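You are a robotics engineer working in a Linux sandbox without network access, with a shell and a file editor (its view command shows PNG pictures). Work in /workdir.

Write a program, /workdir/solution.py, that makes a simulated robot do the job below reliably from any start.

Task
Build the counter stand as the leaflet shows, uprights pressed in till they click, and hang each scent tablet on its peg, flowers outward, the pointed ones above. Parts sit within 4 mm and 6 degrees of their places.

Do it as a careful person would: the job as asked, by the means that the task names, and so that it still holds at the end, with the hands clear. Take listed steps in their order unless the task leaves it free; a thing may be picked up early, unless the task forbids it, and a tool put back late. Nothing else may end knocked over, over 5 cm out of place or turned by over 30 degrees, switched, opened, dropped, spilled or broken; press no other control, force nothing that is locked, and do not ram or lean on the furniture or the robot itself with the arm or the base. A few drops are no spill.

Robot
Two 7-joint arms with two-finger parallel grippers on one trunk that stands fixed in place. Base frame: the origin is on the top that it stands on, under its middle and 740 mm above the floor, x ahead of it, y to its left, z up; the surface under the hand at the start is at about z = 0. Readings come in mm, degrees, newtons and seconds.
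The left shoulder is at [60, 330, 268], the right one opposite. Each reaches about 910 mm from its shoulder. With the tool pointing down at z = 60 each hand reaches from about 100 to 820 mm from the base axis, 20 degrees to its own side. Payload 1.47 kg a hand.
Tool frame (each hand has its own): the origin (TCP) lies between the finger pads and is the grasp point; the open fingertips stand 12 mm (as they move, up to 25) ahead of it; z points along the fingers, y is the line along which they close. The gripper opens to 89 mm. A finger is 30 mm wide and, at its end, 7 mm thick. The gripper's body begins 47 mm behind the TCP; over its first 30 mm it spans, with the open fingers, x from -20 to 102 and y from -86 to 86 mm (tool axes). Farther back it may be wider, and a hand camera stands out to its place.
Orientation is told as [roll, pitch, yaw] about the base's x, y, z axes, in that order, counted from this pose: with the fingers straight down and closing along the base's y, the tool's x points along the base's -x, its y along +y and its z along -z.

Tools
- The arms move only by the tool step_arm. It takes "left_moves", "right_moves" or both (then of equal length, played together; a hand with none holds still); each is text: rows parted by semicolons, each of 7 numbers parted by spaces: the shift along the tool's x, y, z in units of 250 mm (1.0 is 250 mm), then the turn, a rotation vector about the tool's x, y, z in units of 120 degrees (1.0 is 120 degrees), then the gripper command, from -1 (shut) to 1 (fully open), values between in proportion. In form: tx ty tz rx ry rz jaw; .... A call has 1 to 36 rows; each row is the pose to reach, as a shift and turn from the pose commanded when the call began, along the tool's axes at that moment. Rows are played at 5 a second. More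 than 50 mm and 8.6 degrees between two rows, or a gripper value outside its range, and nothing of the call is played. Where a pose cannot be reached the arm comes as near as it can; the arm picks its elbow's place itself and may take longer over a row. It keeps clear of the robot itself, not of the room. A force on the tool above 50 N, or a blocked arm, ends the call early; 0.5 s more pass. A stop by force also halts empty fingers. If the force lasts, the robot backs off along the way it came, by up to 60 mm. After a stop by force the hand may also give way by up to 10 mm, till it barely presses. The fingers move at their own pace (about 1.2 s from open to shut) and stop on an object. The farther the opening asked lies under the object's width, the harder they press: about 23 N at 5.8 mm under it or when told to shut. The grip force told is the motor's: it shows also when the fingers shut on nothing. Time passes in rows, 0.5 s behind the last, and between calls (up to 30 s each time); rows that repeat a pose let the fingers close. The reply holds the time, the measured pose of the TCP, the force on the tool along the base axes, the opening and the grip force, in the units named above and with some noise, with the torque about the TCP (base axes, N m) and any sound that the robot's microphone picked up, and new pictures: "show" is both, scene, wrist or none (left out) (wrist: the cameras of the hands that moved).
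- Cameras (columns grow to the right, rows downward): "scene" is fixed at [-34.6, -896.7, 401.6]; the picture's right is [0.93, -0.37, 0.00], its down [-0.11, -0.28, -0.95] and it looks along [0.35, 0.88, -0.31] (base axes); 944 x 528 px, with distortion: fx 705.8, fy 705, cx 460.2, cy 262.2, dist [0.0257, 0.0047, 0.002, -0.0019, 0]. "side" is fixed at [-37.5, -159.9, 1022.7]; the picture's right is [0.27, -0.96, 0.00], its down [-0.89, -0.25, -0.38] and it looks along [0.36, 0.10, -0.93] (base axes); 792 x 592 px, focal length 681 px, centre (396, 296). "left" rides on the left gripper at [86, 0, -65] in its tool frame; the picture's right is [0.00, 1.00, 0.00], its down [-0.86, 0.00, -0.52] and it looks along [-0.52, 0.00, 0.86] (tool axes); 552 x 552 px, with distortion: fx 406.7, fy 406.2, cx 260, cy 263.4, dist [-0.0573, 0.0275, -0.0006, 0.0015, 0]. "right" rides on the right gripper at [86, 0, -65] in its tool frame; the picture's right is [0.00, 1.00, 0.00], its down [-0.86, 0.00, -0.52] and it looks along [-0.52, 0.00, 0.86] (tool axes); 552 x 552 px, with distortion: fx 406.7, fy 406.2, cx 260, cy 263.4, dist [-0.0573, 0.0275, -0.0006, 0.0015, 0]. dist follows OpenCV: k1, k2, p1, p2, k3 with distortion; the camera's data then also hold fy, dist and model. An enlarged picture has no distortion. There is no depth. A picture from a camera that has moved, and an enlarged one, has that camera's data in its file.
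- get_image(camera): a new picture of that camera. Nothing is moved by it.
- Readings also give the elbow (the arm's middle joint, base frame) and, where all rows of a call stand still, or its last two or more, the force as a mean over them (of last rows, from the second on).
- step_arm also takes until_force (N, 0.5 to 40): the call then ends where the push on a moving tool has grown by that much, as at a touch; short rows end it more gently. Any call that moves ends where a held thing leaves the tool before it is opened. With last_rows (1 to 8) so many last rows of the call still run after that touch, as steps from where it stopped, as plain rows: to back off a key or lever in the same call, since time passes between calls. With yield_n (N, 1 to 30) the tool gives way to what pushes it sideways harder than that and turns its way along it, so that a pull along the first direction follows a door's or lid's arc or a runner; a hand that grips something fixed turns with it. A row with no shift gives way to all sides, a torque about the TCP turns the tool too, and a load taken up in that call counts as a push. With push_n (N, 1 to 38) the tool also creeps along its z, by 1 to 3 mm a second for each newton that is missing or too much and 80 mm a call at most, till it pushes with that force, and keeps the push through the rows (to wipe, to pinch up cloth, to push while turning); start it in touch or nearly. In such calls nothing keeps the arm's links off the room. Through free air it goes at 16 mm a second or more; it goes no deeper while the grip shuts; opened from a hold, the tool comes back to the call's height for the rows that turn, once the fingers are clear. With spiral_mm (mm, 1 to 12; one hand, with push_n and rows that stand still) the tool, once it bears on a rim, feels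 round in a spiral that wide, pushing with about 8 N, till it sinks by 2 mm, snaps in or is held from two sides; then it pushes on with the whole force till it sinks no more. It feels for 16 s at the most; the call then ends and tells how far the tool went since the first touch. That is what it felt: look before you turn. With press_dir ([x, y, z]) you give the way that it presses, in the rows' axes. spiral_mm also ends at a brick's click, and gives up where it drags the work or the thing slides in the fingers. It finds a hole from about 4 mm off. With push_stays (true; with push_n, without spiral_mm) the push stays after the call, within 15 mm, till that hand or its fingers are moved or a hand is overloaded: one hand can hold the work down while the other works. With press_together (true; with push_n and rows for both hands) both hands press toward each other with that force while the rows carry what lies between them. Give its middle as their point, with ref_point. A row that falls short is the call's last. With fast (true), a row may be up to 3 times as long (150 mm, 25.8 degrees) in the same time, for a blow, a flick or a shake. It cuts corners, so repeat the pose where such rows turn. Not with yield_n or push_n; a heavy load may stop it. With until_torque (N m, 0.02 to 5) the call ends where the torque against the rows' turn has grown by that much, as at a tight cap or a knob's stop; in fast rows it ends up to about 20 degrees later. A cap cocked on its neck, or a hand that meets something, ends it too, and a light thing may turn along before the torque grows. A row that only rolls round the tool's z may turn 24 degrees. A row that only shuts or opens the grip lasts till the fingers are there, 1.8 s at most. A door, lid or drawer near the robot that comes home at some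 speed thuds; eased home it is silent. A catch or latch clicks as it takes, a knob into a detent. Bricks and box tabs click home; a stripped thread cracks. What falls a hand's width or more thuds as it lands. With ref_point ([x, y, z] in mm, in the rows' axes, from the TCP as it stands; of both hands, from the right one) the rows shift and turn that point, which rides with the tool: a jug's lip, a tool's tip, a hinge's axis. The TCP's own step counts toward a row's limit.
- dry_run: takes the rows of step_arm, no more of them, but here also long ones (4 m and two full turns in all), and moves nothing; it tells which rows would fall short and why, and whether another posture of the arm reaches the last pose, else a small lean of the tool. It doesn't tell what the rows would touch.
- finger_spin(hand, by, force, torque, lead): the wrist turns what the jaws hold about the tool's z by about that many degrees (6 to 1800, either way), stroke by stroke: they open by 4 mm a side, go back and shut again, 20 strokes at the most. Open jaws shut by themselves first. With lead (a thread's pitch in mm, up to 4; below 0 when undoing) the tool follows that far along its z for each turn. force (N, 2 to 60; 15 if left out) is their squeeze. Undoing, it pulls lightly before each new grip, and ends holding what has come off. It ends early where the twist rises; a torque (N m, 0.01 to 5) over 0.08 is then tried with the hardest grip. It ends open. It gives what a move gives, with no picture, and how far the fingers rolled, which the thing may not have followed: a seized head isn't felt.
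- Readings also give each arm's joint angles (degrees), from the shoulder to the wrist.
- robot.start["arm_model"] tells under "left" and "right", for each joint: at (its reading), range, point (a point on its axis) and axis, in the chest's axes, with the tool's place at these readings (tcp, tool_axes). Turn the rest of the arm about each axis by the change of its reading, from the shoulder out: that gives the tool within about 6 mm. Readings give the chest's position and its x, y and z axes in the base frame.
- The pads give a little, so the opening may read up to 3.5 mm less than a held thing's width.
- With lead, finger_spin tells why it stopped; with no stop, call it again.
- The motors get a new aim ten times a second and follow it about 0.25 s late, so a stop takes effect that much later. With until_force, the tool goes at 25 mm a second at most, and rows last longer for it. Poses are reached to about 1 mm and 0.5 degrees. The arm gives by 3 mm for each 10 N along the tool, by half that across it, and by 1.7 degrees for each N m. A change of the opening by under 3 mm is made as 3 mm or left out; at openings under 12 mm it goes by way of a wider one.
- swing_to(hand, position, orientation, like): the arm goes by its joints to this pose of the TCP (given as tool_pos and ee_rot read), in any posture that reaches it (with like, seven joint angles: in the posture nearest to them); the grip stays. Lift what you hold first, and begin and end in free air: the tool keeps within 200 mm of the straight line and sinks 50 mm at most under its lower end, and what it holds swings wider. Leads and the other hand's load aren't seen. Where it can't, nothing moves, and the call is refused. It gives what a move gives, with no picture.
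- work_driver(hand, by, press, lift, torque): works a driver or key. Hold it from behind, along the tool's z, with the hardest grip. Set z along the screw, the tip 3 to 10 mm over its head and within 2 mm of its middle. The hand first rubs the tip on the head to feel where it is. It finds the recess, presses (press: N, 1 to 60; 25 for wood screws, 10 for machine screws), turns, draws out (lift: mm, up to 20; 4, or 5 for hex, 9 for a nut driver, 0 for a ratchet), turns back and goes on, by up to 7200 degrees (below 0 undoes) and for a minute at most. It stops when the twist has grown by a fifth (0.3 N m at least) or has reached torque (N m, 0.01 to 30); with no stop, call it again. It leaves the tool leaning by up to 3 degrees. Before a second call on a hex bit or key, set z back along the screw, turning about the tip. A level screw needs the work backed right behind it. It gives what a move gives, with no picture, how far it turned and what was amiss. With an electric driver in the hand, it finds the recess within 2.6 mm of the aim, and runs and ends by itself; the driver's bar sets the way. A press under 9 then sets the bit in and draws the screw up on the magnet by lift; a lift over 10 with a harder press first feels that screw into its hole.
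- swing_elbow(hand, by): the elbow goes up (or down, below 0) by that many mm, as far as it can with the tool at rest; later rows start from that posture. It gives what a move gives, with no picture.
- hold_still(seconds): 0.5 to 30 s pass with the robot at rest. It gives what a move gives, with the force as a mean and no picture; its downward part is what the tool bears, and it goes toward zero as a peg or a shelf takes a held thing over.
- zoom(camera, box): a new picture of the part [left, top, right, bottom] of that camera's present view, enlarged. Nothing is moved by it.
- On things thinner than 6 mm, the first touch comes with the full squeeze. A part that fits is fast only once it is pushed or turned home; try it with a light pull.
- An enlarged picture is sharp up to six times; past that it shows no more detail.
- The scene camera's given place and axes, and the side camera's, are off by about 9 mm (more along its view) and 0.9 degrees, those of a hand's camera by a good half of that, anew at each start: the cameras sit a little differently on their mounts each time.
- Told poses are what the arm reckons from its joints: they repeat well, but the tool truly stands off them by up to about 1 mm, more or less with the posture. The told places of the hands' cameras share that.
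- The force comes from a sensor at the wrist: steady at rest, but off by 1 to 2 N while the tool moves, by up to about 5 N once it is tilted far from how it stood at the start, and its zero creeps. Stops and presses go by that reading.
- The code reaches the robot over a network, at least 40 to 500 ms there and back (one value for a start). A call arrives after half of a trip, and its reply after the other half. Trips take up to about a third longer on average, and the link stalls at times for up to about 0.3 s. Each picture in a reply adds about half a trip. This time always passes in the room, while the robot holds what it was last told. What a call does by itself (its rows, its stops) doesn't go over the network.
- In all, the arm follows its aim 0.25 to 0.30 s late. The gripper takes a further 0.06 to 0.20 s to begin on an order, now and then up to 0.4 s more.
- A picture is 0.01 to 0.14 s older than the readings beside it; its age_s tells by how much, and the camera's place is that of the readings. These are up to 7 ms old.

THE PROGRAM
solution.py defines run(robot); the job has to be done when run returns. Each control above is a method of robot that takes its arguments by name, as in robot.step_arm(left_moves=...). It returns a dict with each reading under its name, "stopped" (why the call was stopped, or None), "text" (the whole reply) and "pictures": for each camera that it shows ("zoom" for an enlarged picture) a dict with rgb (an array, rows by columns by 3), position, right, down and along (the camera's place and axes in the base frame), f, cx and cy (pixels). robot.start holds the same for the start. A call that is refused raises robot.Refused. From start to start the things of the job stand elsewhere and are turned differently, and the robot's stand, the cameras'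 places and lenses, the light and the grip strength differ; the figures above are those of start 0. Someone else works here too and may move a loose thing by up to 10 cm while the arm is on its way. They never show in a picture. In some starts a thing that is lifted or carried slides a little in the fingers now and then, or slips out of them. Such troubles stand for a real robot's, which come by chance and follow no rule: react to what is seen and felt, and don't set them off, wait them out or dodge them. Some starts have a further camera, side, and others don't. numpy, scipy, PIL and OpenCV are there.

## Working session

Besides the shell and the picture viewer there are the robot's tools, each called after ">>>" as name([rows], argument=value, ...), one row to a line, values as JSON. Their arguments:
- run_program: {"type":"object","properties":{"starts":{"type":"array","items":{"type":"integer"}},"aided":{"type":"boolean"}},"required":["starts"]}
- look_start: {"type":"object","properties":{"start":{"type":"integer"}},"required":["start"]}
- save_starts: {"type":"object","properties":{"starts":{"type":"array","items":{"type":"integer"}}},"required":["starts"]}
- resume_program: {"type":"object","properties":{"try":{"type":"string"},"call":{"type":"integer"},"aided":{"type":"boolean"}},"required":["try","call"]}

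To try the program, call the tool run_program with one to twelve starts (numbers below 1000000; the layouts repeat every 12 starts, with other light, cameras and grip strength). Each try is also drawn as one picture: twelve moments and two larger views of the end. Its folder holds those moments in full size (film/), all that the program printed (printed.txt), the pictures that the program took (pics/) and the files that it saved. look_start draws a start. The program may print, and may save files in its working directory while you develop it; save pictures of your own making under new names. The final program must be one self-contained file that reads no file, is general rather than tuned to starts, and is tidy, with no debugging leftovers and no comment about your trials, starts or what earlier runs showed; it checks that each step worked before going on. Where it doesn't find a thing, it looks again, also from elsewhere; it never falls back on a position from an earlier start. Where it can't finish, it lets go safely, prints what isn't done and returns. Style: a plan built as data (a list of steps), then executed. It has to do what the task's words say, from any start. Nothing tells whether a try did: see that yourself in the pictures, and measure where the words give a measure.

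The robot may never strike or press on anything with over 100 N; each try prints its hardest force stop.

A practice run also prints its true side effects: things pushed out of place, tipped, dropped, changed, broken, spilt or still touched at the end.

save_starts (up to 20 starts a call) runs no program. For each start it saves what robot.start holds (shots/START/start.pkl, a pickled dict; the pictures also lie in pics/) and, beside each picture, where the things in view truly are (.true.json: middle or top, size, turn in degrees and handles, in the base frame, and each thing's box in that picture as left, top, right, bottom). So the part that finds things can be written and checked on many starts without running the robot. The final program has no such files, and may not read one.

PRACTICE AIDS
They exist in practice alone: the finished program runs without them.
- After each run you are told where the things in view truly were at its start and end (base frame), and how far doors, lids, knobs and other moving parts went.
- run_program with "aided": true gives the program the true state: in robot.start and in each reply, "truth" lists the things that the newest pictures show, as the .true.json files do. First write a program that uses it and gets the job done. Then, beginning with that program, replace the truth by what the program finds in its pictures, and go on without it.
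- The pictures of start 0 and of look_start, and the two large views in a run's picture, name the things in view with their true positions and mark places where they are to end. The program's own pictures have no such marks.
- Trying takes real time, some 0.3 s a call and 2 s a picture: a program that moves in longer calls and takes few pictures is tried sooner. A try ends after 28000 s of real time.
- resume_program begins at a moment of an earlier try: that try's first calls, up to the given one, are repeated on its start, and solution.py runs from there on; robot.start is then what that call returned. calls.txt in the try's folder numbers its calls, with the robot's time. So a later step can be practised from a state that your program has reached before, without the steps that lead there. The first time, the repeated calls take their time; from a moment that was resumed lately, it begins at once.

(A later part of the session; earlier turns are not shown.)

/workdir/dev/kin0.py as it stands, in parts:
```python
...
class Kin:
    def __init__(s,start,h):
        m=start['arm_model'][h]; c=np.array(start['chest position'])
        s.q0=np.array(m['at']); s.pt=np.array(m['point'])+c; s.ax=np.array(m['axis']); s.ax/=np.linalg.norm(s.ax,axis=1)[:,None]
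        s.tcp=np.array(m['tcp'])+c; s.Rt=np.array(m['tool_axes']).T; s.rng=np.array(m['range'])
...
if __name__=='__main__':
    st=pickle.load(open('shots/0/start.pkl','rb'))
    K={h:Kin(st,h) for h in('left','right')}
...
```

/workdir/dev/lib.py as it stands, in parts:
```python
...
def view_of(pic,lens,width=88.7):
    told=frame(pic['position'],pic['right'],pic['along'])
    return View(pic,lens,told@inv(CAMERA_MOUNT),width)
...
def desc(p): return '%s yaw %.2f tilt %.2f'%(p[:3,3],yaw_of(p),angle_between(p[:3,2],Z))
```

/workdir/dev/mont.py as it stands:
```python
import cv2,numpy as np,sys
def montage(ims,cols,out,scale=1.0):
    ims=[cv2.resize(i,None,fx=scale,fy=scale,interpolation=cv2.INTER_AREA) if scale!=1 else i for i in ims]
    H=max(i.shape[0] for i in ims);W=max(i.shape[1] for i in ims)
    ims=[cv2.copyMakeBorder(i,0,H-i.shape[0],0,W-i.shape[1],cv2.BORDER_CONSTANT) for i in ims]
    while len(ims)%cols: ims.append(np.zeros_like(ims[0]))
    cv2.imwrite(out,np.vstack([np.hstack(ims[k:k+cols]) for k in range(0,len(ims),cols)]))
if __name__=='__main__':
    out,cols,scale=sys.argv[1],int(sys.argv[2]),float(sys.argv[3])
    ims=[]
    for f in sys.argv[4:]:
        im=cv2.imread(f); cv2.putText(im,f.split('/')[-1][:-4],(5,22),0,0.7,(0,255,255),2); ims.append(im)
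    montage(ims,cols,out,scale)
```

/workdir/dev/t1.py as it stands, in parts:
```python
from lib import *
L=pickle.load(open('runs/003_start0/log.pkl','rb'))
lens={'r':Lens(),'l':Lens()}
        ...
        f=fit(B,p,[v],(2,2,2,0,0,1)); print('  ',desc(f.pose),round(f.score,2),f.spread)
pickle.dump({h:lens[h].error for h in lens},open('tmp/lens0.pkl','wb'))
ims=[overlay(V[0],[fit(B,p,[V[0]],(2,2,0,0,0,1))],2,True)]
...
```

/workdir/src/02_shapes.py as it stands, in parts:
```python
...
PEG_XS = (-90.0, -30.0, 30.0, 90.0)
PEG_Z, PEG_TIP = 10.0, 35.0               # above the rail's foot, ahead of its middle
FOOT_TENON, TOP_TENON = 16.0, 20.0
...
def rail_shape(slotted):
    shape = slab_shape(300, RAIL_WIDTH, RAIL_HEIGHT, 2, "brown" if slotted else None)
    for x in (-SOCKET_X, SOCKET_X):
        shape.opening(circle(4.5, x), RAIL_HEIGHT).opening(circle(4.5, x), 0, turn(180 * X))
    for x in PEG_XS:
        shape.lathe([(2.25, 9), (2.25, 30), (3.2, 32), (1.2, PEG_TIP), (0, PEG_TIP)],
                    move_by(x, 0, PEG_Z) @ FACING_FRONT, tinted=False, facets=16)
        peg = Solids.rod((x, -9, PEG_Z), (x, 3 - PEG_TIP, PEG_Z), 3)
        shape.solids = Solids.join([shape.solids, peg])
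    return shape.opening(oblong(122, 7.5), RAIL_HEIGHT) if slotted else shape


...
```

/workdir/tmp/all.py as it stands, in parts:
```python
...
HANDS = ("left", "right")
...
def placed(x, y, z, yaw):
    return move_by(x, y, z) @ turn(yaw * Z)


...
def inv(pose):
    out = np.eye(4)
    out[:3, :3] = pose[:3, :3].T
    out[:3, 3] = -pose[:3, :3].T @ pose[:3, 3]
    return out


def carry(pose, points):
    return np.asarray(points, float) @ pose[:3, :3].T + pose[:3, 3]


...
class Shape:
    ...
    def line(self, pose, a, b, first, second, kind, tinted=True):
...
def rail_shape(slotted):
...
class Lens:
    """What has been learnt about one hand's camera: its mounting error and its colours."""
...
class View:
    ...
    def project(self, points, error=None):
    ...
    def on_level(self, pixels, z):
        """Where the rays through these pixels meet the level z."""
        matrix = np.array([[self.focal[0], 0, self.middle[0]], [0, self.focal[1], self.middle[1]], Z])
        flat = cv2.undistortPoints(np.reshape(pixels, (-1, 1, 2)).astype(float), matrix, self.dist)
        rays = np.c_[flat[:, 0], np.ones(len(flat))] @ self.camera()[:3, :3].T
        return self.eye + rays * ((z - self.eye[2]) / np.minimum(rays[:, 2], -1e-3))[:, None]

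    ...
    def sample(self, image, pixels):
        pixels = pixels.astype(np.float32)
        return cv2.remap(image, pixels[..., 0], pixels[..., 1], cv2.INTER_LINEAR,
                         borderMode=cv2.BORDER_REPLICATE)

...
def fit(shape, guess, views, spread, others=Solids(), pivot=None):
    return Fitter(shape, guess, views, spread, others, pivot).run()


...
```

View /workdir/start0/pics/000_side.png

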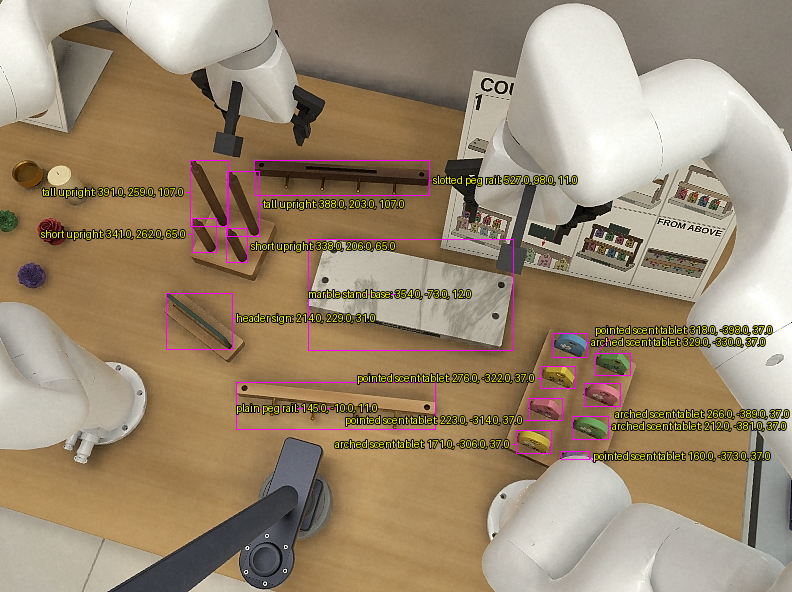

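View /workdir/start0/pics/000_scene.png

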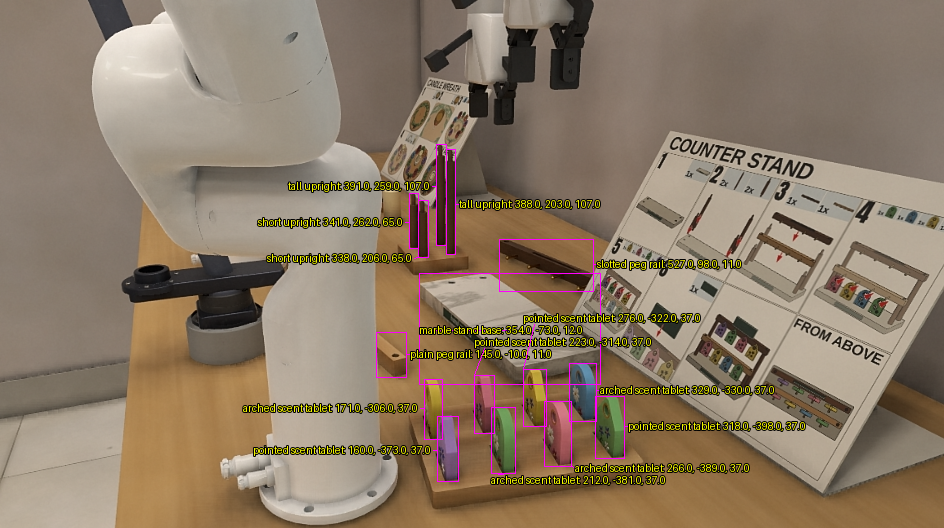

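View /workdir/tmp/a.png

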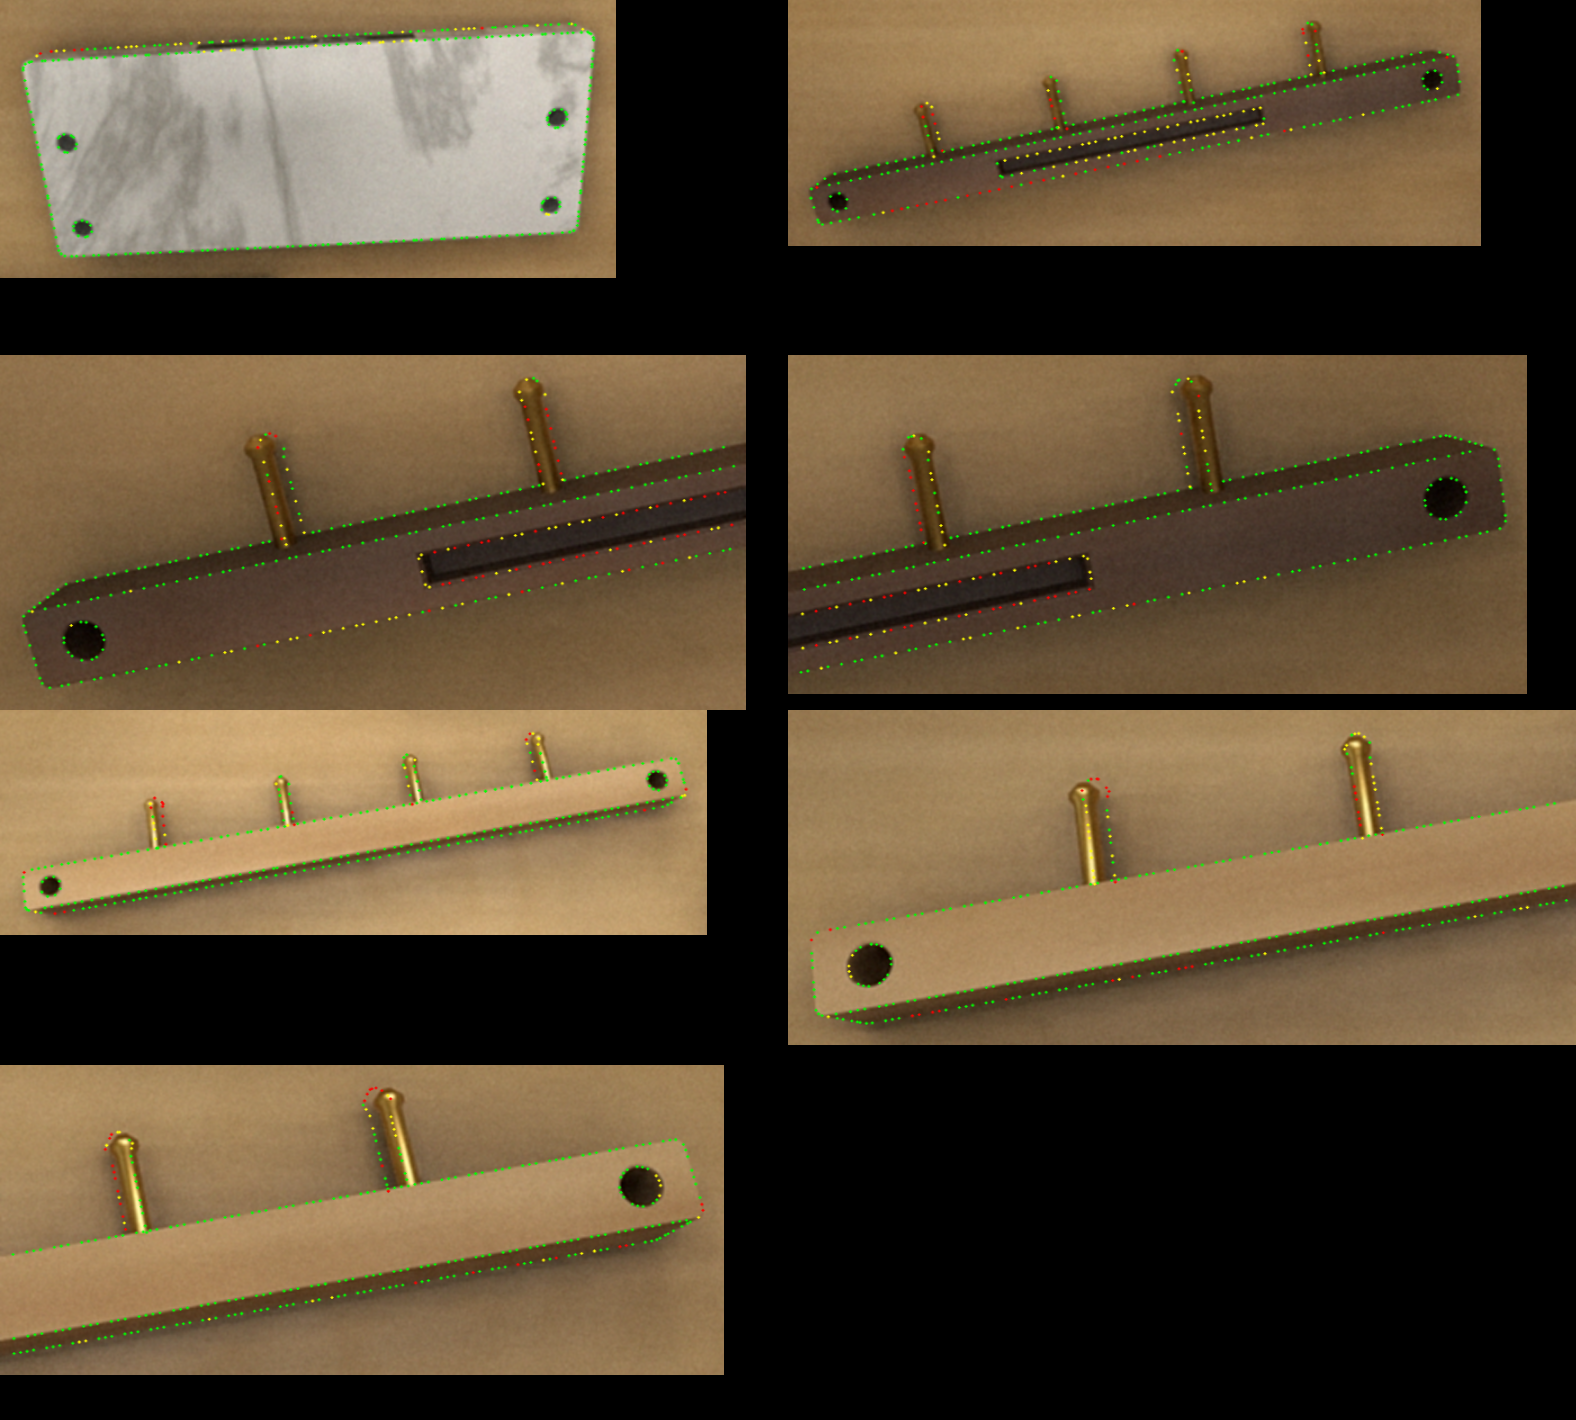

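```bash
cd /workdir; python3 - <<'E'
import json,glob
d=json.load(open('shots/0/pics/'+sorted(f.split('/')[-1] for f in glob.glob('shots/0/pics/*side*.true.json'))[0]))
print(json.dumps(d)[:2500])
E
ls shots/0/pics; ls runs/003_start0/pics | head -5; cat runs/003_start0/printed.txt | cut -c1-170
```

```text
{"time_s": 0.0, "things": [{"name": "marble stand base", "centre": [354.0, -73.0, 12.0], "size": [310.0, 120.0, 24.0], "yaw": -87.0, "tilt": 0, "foot_top_z": [0.0, 24.0], "box": [308, 239, 513, 350]}, {"name": "plain peg rail", "centre": [145.0, -10.0, 11.0], "size": [300.0, 44.0, 22.0], "yaw": -81.0, "tilt": 0, "foot_top_z": [0.0, 22.0], "box": [236, 382, 435, 429]}, {"name": "arched scent tablet", "centre": [266.0, -389.0, 37.0], "size": [42.0, 10.0, 62.0], "yaw": -99.0, "tilt": 0, "foot_top_z": [6.0, 68.0], "box": [584, 383, 620, 406]}, {"name": "arched scent tablet", "centre": [171.0, -306.0, 37.0], "size": [42.0, 10.0, 62.0], "yaw": -99.0, "tilt": 0, "foot_top_z": [6.0, 68.0], "box": [516, 430, 551, 453]}, {"name": "arched scent tablet", "centre": [329.0, -330.0, 37.0], "size": [42.0, 10.0, 62.0], "yaw": -99.0, "tilt": 0, "foot_top_z": [6.0, 68.0], "box": [553, 333, 587, 357]}, {"name": "arched scent tablet", "centre": [212.0, -381.0, 37.0], "size": [42.0, 10.0, 62.0], "yaw": -99.0, "tilt": 0, "foot_top_z": [6.0, 68.0], "box": [572, 416, 608, 439]}, {"name": "slotted peg rail", "centre": [527.0, 98.0, 11.0], "size": [300.0, 44.0, 22.0], "yaw": -78.0, "tilt": 0, "foot_top_z": [0.0, 22.0], "box": [254, 160, 429, 195]}, {"name": "pointed scent tablet", "centre": [160.0, -373.0, 37.0], "size": [42.0, 10.0, 62.0], "yaw": -99.0, "tilt": 0, "foot_top_z": [6.0, 68.0], "box": [561, 451, 589, 459]}, {"name": "pointed scent tablet", "centre": [318.0, -398.0, 37.0], "size":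 [42.0, 10.0, 62.0], "yaw": -99.0, "tilt": 0, "foot_top_z": [6.0, 68.0], "box": [595, 353, 630, 375]}, {"name": "pointed scent tablet", "centre": [223.0, -314.0, 37.0], "size": [42.0, 10.0, 62.0], "yaw": -99.0, "tilt": 0, "foot_top_z": [6.0, 68.0], "box": [529, 398, 562, 420]}, {"name": "pointed scent tablet", "centre": [276.0, -322.0, 37.0], "size": [42.0, 10.0, 62.0], "yaw": -99.0, "tilt": 0, "foot_top_z": [6.0, 68.0], "box": [541, 366, 575, 388]}, {"name": "header sign", "centre": [214.0, 229.0, 31.0], "size": [120.0, 6.0, 50.0], "yaw": -112.0, "tilt": 0, "foot_top_z": [6.0, 56.0], "box": [166, 293, 232, 349]}, {"name": "short upright", "centre": [341.0, 262.0, 65.0], "size": [16.0, 16.0, 114.0], "yaw": -93.0, "tilt": 0, "foot_top_z": [8.0, 122.0], "box": [192, 218, 216, 252]}, {"name": "short upright", "centre": [338.0, 206.0, 65.0], "size": [16.0, 16.0, 114.0], "yaw": -93.0, "tilt": 0, "foot_top_z": [8.0, 122.0], "box": [226, 228, 247, 262]}, {"name": "tall upright", "centre": [391.0, 259.
000_left.json
000_left.png
000_left.true.json
000_right.json
000_right.png
000_right.true.json
000_scene.json
000_scene.png
000_scene.true.json
000_side.json
000_side.png
000_side.true.json
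000_left.json
000_left.png
000_right.json
000_right.png
000_scene.json
left t 2.3 pos [349.4, 350.4, 380.0] [0.0, 0.0, 0.0] F [-0.1, -0.3, -0.3] w 88.7 q [30.4, -39.1, -21.6, 122.7, -13.4, 94.2, -167.6] None
right t 4.6 pos [286.9, -73.1, 336.9] [0.0, 10.0, -0.1] F [-0.2, 0.1, -0.2] w 88.7 q [69.4, -22.2, -20.7, 118.6, 0.0, 88.7, -129.4] None
right t 8.4 pos [351.5, -86.4, 325.7] [0.1, 20.1, 45.1] F [-0.2, -0.1, -0.2] w 88.7 q [143.9, -43.3, -73.1, 98.7, -31.3, 112.7, -150.4] None
right t 11.1 pos [365.2, -65.5, 326.9] [-0.3, 24.8, 89.7] F [-0.1, -0.1, -0.1] w 88.7 q [168.9, -65.3, -62.7, 92.4, -59.8, 138.3, -175.2] None
right t 13.7 pos [299.7, -186.3, 318.4] [0.1, 0.1, 60.2] F [-0.1, 0.1, -0.1] w 88.7 q [133.2, -86.3, -38.4, 128.6, -48.9, 124.8, -143.2] None
right t 18.1 pos [296.8, -115.0, 336.3] [14.7, 19.8, -40.0] F [0.1, -0.4, -0.1] w 88.7 q [110.9, -76.9, -44.8, 135.6, -37.3, 86.0, -56.7] None
right t 22.7 pos [394.6, -6.0, 297.4] [-14.7, 30.0, -0.2] F [0.2, -0.1, -0.1] w 88.7 q [40.2, 27.9, -0.4, 68.0, 7.7, 116.4, -142.5] None
right t 26.5 pos [421.5, -424.7, 206.7] [0.0, -10.2, 0.4] F [0.0, 0.1, 0.0] w 88.7 q [29.7, -33.2, -42.6, 146.0, -25.6, 52.0, -175.7] None
right t 29.0 pos [420.0, -325.0, 206.3] [0.1, -9.7, -0.1] F [0.1, -0.2, 0.1] w 88.7 q [37.9, -33.1, -34.6, 148.3, -24.3, 52.3, -159.8] None
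right t 31.9 pos [276.1, -359.9, 143.0] [-0.3, -15.1, 0.1] F [0.2, -0.2, 0.0] w 88.7 q [16.8, -82.3, -36.0, 180.6, -41.1, 67.6, -161.6] None
right t 35.1 pos [348.7, -360.5, 149.1] [0.1, 25.0, 0.0] F [0.3, -0.2, -0.1] w 88.7 q [65.9, -20.5, -67.3, 137.0, -17.4, 78.1, -168.1] None
right t 37.9 pos [284.9, -349.8, 274.9] [0.1, 30.1, -0.1] F [0.1, -0.1, -0.1] w 88.7 q [55.3, -36.5, -46.3, 130.0, -15.1, 106.4, -158.6] None
right t 39.8 pos [349.9, -349.7, 381.1] [0.1, 0.0, -0.1] F [0.2, -0.2, 0.0] w 88.7 q [52.5, -46.4, -32.5, 121.4, -23.1, 99.2, -155.1] None
left t 42.4 pos [349.9, 99.6, 380.2] [0.0, 0.0, -0.1] F [-0.4, -0.1, 0.0] w 88.7 q [40.3, -20.0, -1.4, 112.0, -0.5, 88.0, -141.1] None
left t 44.9 pos [287.0, -72.6, 336.6] [-0.1, 9.8, 0.1] F [-0.2, -0.2, 0.0] w 88.7 q [47.3, 1.1, 9.1, 97.3, 8.1, 87.0, -124.3] None
left t 47.6 pos [351.5, -59.8, 325.9] [-0.3, 20.4, -45.1] F [-0.3, 0.0, 0.0] w 88.7 q [43.5, 21.4, 11.2, 71.7, -0.5, 107.4, -170.4] None
left t 49.9 pos [364.4, -76.6, 326.1] [0.2, 24.2, -83.8] F [-0.2, -0.1, 0.6] w 88.7 q [27.3, 72.4, 122.2, 55.3, -90.8, 150.3, -175.4] None
left t 52.5 pos [298.0, 39.6, 318.0] [0.5, 0.1, -60.2] F [-0.5, -0.1, -0.1] w 88.7 q [-1.5, 96.2, 144.5, 112.7, -70.0, 142.5, -122.4] None
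left t 56.9 pos [296.6, -30.9, 336.3] [-15.1, 20.4, 40.3] F [0.1, -0.4, 0.1] w 88.7 q [-11.3, 100.6, 140.7, 120.3, -75.3, 113.7, -27.1] None
left t 59.4 pos [378.5, -122.5, 303.4] [10.8, 27.4, 6.1] F [-0.4, 0.0, 0.3] w 88.7 q [35.6, 69.1, 115.5, 21.0, -77.8, 137.9, -101.3] None
left t 62.0 pos [350.2, 100.0, 329.9] [0.2, -0.2, -0.1] F [-0.1, -0.4, -0.1] w 88.7 q [-22.8, 87.7, 138.9, 112.7, -63.8, 133.0, -78.8] None
left t 64.4 pos [522.2, 98.2, 255.3] [-0.2, 20.0, 0.1] F [-0.4, -0.2, 0.1] w 88.7 q [-14.3, 87.9, 126.7, 71.7, -77.5, 134.6, -110.2] None
left t 67.4 pos [349.8, 100.3, 330.1] [0.1, -0.1, 0.1] F [0.0, 0.2, -0.1] w 88.7 q [-22.8, 87.8, 139.0, 112.8, -63.6, 133.0, -78.4] None
left t 70.0 pos [238.0, -10.0, 235.9] [0.0, 45.2, 0.0] F [0.1, -0.3, 0.4] w 88.7 q [-16.3, 100.6, 115.6, 109.2, -43.6, 109.0, -69.8] None
left t 73.8 pos [308.3, 228.9, 244.2] [0.1, 44.9, 0.0] F [-0.1, -0.3, 0.5] w 88.7 q [-52.4, 97.6, 116.9, 115.3, -32.6, 128.4, -87.6] None
left t 76.5 pos [350.3, 99.9, 380.2] [-0.1, -0.1, -0.2] F [-0.4, -0.3, -0.1] w 88.7 q [-34.3, 68.8, 133.8, 105.9, -52.2, 121.3, -89.0] None
left t 80.0 pos [364.9, 0.3, 199.6] [0.3, -0.1, 90.3] F [-0.4, -0.1, 0.0] w 88.7 q [-32.5, 59.6, 103.8, 119.1, -56.8, 86.3, -0.5] None
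left t 82.2 pos [364.4, 61.3, 281.9] [-0.2, -24.8, 89.9] F [-0.3, -0.2, -0.1] w 88.7 q [-23.3, 44.7, 101.9, 102.1, -46.7, 114.1, -7.2] None
left t 85.0 pos [365.3, -0.4, 329.8] [0.0, 0.0, 90.1] F [-0.4, -0.2, 0.0] w 88.7 q [-30.0, 51.9, 113.6, 102.6, -47.0, 99.9, -5.1] None
```

```bash
cd /workdir; cat > dev/t2.py <<'E'
from lib import *
import lib
L=pickle.load(open('runs/003_start0/log.pkl','rb'))
E=pickle.load(open('tmp/lens0.pkl','rb')); lens=Lens(); lens.error=E['l']
# measure pegs in rectified pictures
def rect(v,pose,z,x0,x1,y0,y1,s=8):
    g=np.dstack(np.meshgrid(np.arange(x0,x1,1/s),np.arange(y1,y0,-1/s)))
    P=carry(pose,np.dstack([g,np.full(g.shape[:2],z)]))
    im=v.sample(v.rgb,v.project(P)); im=np.clip(im*1.5,0,255).astype(np.uint8)[...,::-1].copy()
    for x in range(int(np.ceil(x0/10))*10,int(x1),10):
        cv2.line(im,(int((x-x0)*s),0),(int((x-x0)*s),im.shape[0]),(255,255,0),1); cv2.putText(im,str(x),(int((x-x0)*s)+2,12),0,.4,(255,255,255))
    for y in range(int(np.ceil(y0/5))*5,int(y1),5):
        cv2.line(im,(0,int((y1-y)*s)),(30,int((y1-y)*s)),(255,255,0),1); cv2.putText(im,str(y),(32,int((y1-y)*s)+4),0,.4,(255,255,255))
    return im
ims=[]
for i,S,g in((21,rail_shape(True),placed(540,102,0,-79.3)),(24,rail_shape(False),placed(158,-8,0,-81.4))):
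    V=[view_of(L[k]['pic'],lens) for k in(i+1,i+2)]
    f=fit(S,g,V,(2,2,2,0,0,1)); print(desc(f.pose),carry(inv(f.pose),V[0].eye))
    for v in V:
        c=carry(inv(f.pose),v.on_level([276,276],11))[0]
        x0=-110 if c[0]<0 else 10
        ims.append(rect(v,f.pose,11,x0,x0+100,-42,12))
montage(ims,2,'tmp/a.png')
st=pickle.load(open('shots/0/start.pkl','rb'))
for h in HANDS: print(h,st['arm_model'][h]['range'])
E
python3 dev/t2.py; python3 dev/kin0.py | head -34
```

```text
[539.94 102.07  -0.36] yaw -79.34 tilt 0.00 [-12.22 -80.56 342.23]
[157.96  -8.02  -0.74] yaw -81.46 tilt 0.00 [ 10.16  58.32 342.07]
left [[-175.0, 175.0], [-116.0, 118.0], [-175.0, 175.0], [-3.0, 181.0], [-175.0, 175.0], [-95.0, 178.0], [-175.0, 175.0]]
right [[-175.0, 175.0], [-116.0, 118.0], [-175.0, 175.0], [-3.0, 181.0], [-175.0, 175.0], [-95.0, 178.0], [-175.0, 175.0]]
left zero pose points
 [[  59.9  330.   267.9]
 [  59.9  330.   267.9]
 [  59.9  330.   560.9]
 [ 112.4  330.1  560.9]
 [  34.8  330.   903.4]
 [  34.8  330.   903.4]
 [ -41.2  330.  1000.5]] 
 [[ 0.  0. -1.]
 [ 0.  1.  0.]
 [ 0. -0. -1.]
 [ 0.  1. -0.]
 [ 0.  0. -1.]
 [ 0.  1.  0.]
 [ 0.  0. -1.]] (array([ -41.2,  330. , 1150.3]), array([[-1., -0., -0.],
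       [ 0., -1., -0.],
       [-0., -0.,  1.]]))
right zero pose points
 [[  59.9 -330.   267.9]
 [  59.9 -330.   267.9]
 [  59.9 -330.   560.9]
 [ 112.4 -330.1  560.9]
 [  35.  -330.1  903.4]
 [  35.  -330.1  903.4]
 [ -41.  -330.  1000.3]] 
 [[ 0.  0.  1.]
 [ 0.  1.  0.]
 [ 0.  0.  1.]
 [-0.  1.  0.]
 [ 0. -0.  1.]
 [-0.  1.  0.]
 [ 0.  0.  1.]] (array([ -41. , -330. , 1150.1]), array([[-1., -0.,  0.],
       [ 0., -1.,  0.],
       [ 0.,  0.,  1.]]))
```

View /workdir/tmp/a.png

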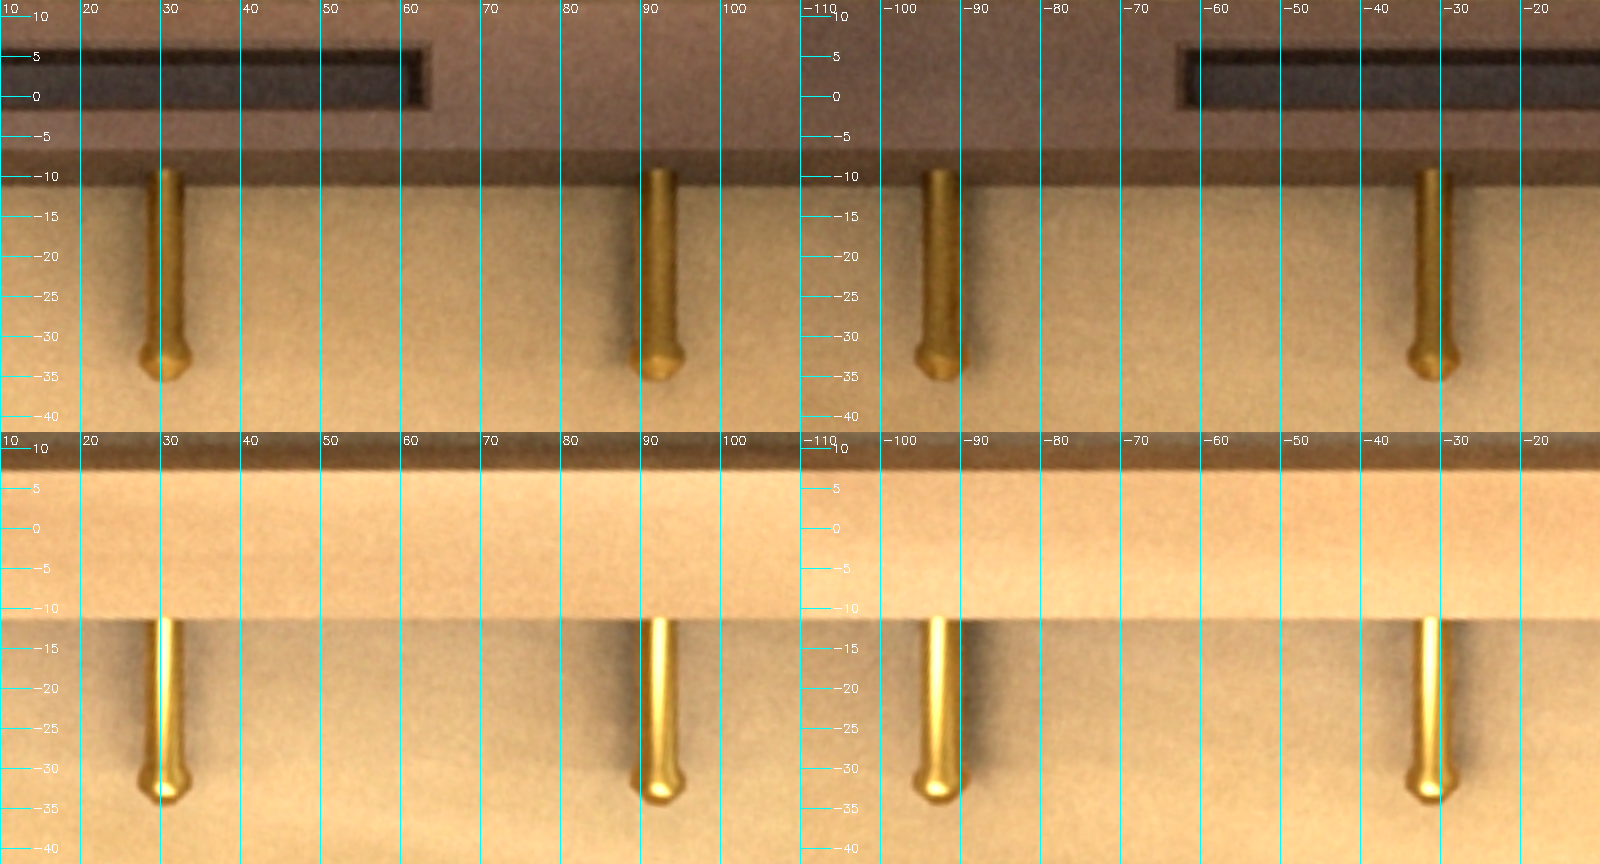

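```bash
cd /workdir; sed -i 's/^PEG_XS = .*/PEG_XS = (-92.25, -30.75, 30.75, 92.25)/; s/^PEG_Z, PEG_TIP = 10.0, 35.0 /PEG_Z, PEG_TIP = 8.5, 35.0  /; s/oblong(122, 7.5)/oblong(121, 7)/' src/02_shapes.py
python3 - <<'E'
import pickle,numpy as np
np.set_printoptions(suppress=True,precision=0,linewidth=200)
for s in range(32):
    st=pickle.load(open(f'/workdir/shots/{s}/start.pkl','rb'))
    if s<14: print(s,*(np.array(st[h+k]) for h in('left','right') for k in('_tool_pos','_ee_rot')),np.array(st['chest position']),{k:np.array(p['position']) for k,p in st['pictures'].items() if k in('scene','side')})
print(st.keys()); print(st['arm_model']['left']); print(st['chest axes'])
E
grep -n "swing" runs/005_start0/printed.txt | head -8; head -c 1500 runs/005_start0/calls.txt; grep -n "swing(" solution.py | head
```

```text
0 [437. 152. 270.] [0. 0. 0.] [ 340. -193.  353.] [0. 0. 0.] [ -0.   0. 268.] {'scene': array([ -35., -897.,  402.]), 'side': array([ -38., -160., 1023.])}
1 [398. 338. 303.] [-0. -0.  0.] [388. -57. 304.] [ 0.  0. -0.] [ -0.  -0. 268.] {'scene': array([ 242., -830.,  330.]), 'side': array([ -34.,    6., 1026.])}
2 [373. 118. 327.] [0. 0. 0.] [ 423. -189.  272.] [ 0.  0. -0.] [ -0.  -0. 268.] {'scene': array([ 72., 791., 499.]), 'side': array([  68., -216., 1065.])}
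3 [408. 219. 307.] [ 0. -0.  0.] [ 423. -188.  313.] [-0. -0.  0.] [ -0.  -0. 268.] {'scene': array([ 242., -937.,  484.]), 'side': array([ -14.,    5., 1044.])}
4 [444. 246. 267.] [0. 0. 0.] [ 442. -139.  274.] [0. 0. 0.] [  0.   0. 268.] {'scene': array([ 216., -875.,  527.]), 'side': array([  79.,   72., 1029.])}
5 [374. 113. 319.] [0. 0. 0.] [ 364. -144.  322.] [0. 0. 0.] [ -0.  -0. 268.] {'scene': array([ 129., -900.,  530.]), 'side': array([ -33.,  -22., 1081.])}
6 [456.  75. 269.] [ 0.  0. -0.] [ 135. -723.  320.] [ 0.  0. -0.] [  0.  -0. 268.] {'scene': array([  -18., -1162.,   334.]), 'side': array([ 232., -340., 1126.])}
7 [369. 130. 334.] [ 0.  0. -0.] [ 357. -160.  318.] [0. 0. 0.] [  0.  -0. 268.] {'scene': array([ 205., -896.,  516.]), 'side': array([ 673.,   33., 1019.])}
8 [380. 265. 321.] [0. 0. 0.] [ 378. -102.  325.] [0. 0. 0.] [ -0.  -0. 268.] {'scene': array([ -20., 1177.,  612.]), 'side': array([ 604., -243., 1348.])}
9 [343. 190. 343.] [0. 0. 0.] [ 374. -115.  296.] [0. 0. 0.] [ -0.   0. 268.] {'scene': array([ -40., -830.,  419.]), 'side': array([ 616.,  -35., 1045.])}
10 [405. 289. 369.] [0. 0. 0.] [484. -96. 357.] [0. 0. 0.] [ -0.  -0. 268.] {'scene': array([ 152., -806.,  392.]), 'side': array([  99., -159., 1053.])}
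11 [368. 281. 347.] [0. 0. 0.] [386. -62. 328.] [0. 0. 0.] [  0.   0. 268.] {'scene': array([-87.,  12., 782.]), 'side': array([ 224.,  -68., 1070.])}
12 [375. 114. 305.] [0. 0. 0.] [ 347. -181.  356.] [0. 0. 0.] [ -0.   0. 268.] {'scene': array([294., 765., 438.]), 'side': array([ -569., -1477.,  1585.])}
13 [414. 337. 297.] [ 0. -0.  0.] [390. -34. 310.] [0. 0. 0.] [ -0.  -0. 268.] {'scene': array([618., 831., 420.]), 'side': array([-252.,  840.,  993.])}
dict_keys(['stopped', 'text', 'time_s', 'left_tool_pos', 'left_ee_rot', 'left_contact_force', 'left_moment', 'left_grip_width', 'left_finger_force', 'left_joint angles', 'left_elbow', 'right_tool_pos', 'right_ee_rot', 'right_contact_force', 'right_moment', 'right_grip_width', 'right_finger_force', 'right_joint angles', 'right_elbow', 'chest position', 'chest axes', 'pictures', 'arm_model'])
{'at': [26.75, -4.68, 3.38, 113.96, 0.29, 70.74, -149.99], 'range': [[-175.0, 175.0], [-116.0, 118.0], [-175.0, 175.0], [-3.0, 181.0], [-175.0, 175.0], [-95.0, 178.0], [-175.0, 175.0]], 'point': [[60.0, 330.0, 0.0], [60.0, 330.0, 0.0], [38.6, 340.8, 292.1], [83.9, 314.5, 296.3], [385.8, 139.6, 256.4], [385.8, 139.6, 256.4], [451.5, 101.6, 159.3]], 'axis': [[0.0, 0.0, -1.0], [0.4501, 0.893, 0.0], [0.0729, -0.0367, -0.9967], [0.5018, 0.865, 0.0048], [-0.8172, 0.4723, 0.3303], [0.5004, 0.8658, 0.0001], [0.0003, -0.0003, 1.0]], 'slides': [False, False, False, False, False, False, False], 'tcp': [451.5, 101.6, 9.5], 'tool_axes': [[-1.0, 0.0003, 0.0003], [0.0003, 1.0, 0.0003], [-0.0003, 0.0003, -1.0]]}
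[[1.0, -0.0002, 0.0], [0.0002, 1.0, 0.0], [0.0, 0.0, 1.0]]
2:swing left 2.7 [0.1 0.4 0.2] [0.0, 0.2, 89.7] [22.5, -24.8, -1.2, 124.2, -0.4, 80.6, -68.7]
93:swing right 1.9 [ 0.3  0.  -0.1] [-0.2, -11.9, -9.0] [26.1, -56.2, -22.6, 164.2, -26.5, 60.7, -148.5]
1 2.1 s step_arm
2 4.8 s swing_to
3 6.2 s step_arm
4 7.9 s step_arm
5 9.6 s step_arm
6 11.3 s step_arm
7 12.5 s step_arm
8 13.7 s step_arm
9 14.9 s step_arm
10 16.2 s step_arm
11 17.4 s step_arm
12 18.6 s step_arm
13 19.9 s step_arm
14 21.1 s step_arm
15 22.4 s step_arm
16 23.6 s step_arm
17 24.9 s step_arm
18 26.1 s step_arm
19 28.1 s step_arm
20 29.9 s step_arm
21 31.6 s step_arm
22 32.8 s step_arm
23 36.1 s step_arm
24 37.7 s step_arm
25 40.1 s step_arm
26 44.0 s step_arm
27 46.5 s step_arm
28 48.3 s step_arm
29 51.7 s step_arm
30 53.8 s step_arm
31 55.5 s step_arm
32 57.1 s step_arm
33 58.4 s step_arm
34 60.5 s step_arm
35 62.1 s step_arm
36 64.5 s step_arm
37 68.3 s step_arm
38 70.9 s step_arm
39 72.7 s step_arm
40 74.5 s step_arm
41 77.7 s step_arm
42 79.5 s step_arm
43 81.1 s step_arm
44 82.9 s step_arm
45 86.1 s step_arm
46 88.9 s step_arm
47 90.2 s step_arm
48 91.6 s step_arm
49 94.3 s step_arm
50 96.6 s step_arm
51 100.5 s step_arm
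52 103.0 s step_arm
53 105.4 s step_arm
54 108.3 s step_arm
55 111.7 s step_arm
56 114.7 s step_arm
57 116.6 s step_arm
58 118.2 s step_arm
59 119.8 s step_arm
60 122.2 s step_arm
61 125.0 s step_arm
62 126.3 s step_arm
63 127.7 s step_arm
64 130.4 s step_arm
65 132.8 s step_arm
66 136.9 s step_arm
67 138.5 s step_arm
68 141.0 s step_arm
69 143.8 s step_arm
70 145.7 s step_arm
71 148.7 s step_arm
72 150.7 s step_arm
73 153.7 s step_arm
74 155.9 s step_arm
75 158.2 s step_arm
76 160.7 s step_arm
77 162.4 s step_arm
78 164.6 s step_arm
79 126:    def swing(s,h,p,o,like):
37:    m.swing('left',[388,203,330],[0,0,90],[20,0,0,100,0,70,-70])
77:    m.swing('right',T(0,0,200),[0,-12,-9],[40,-20,-30,140,0,60,-140])
```

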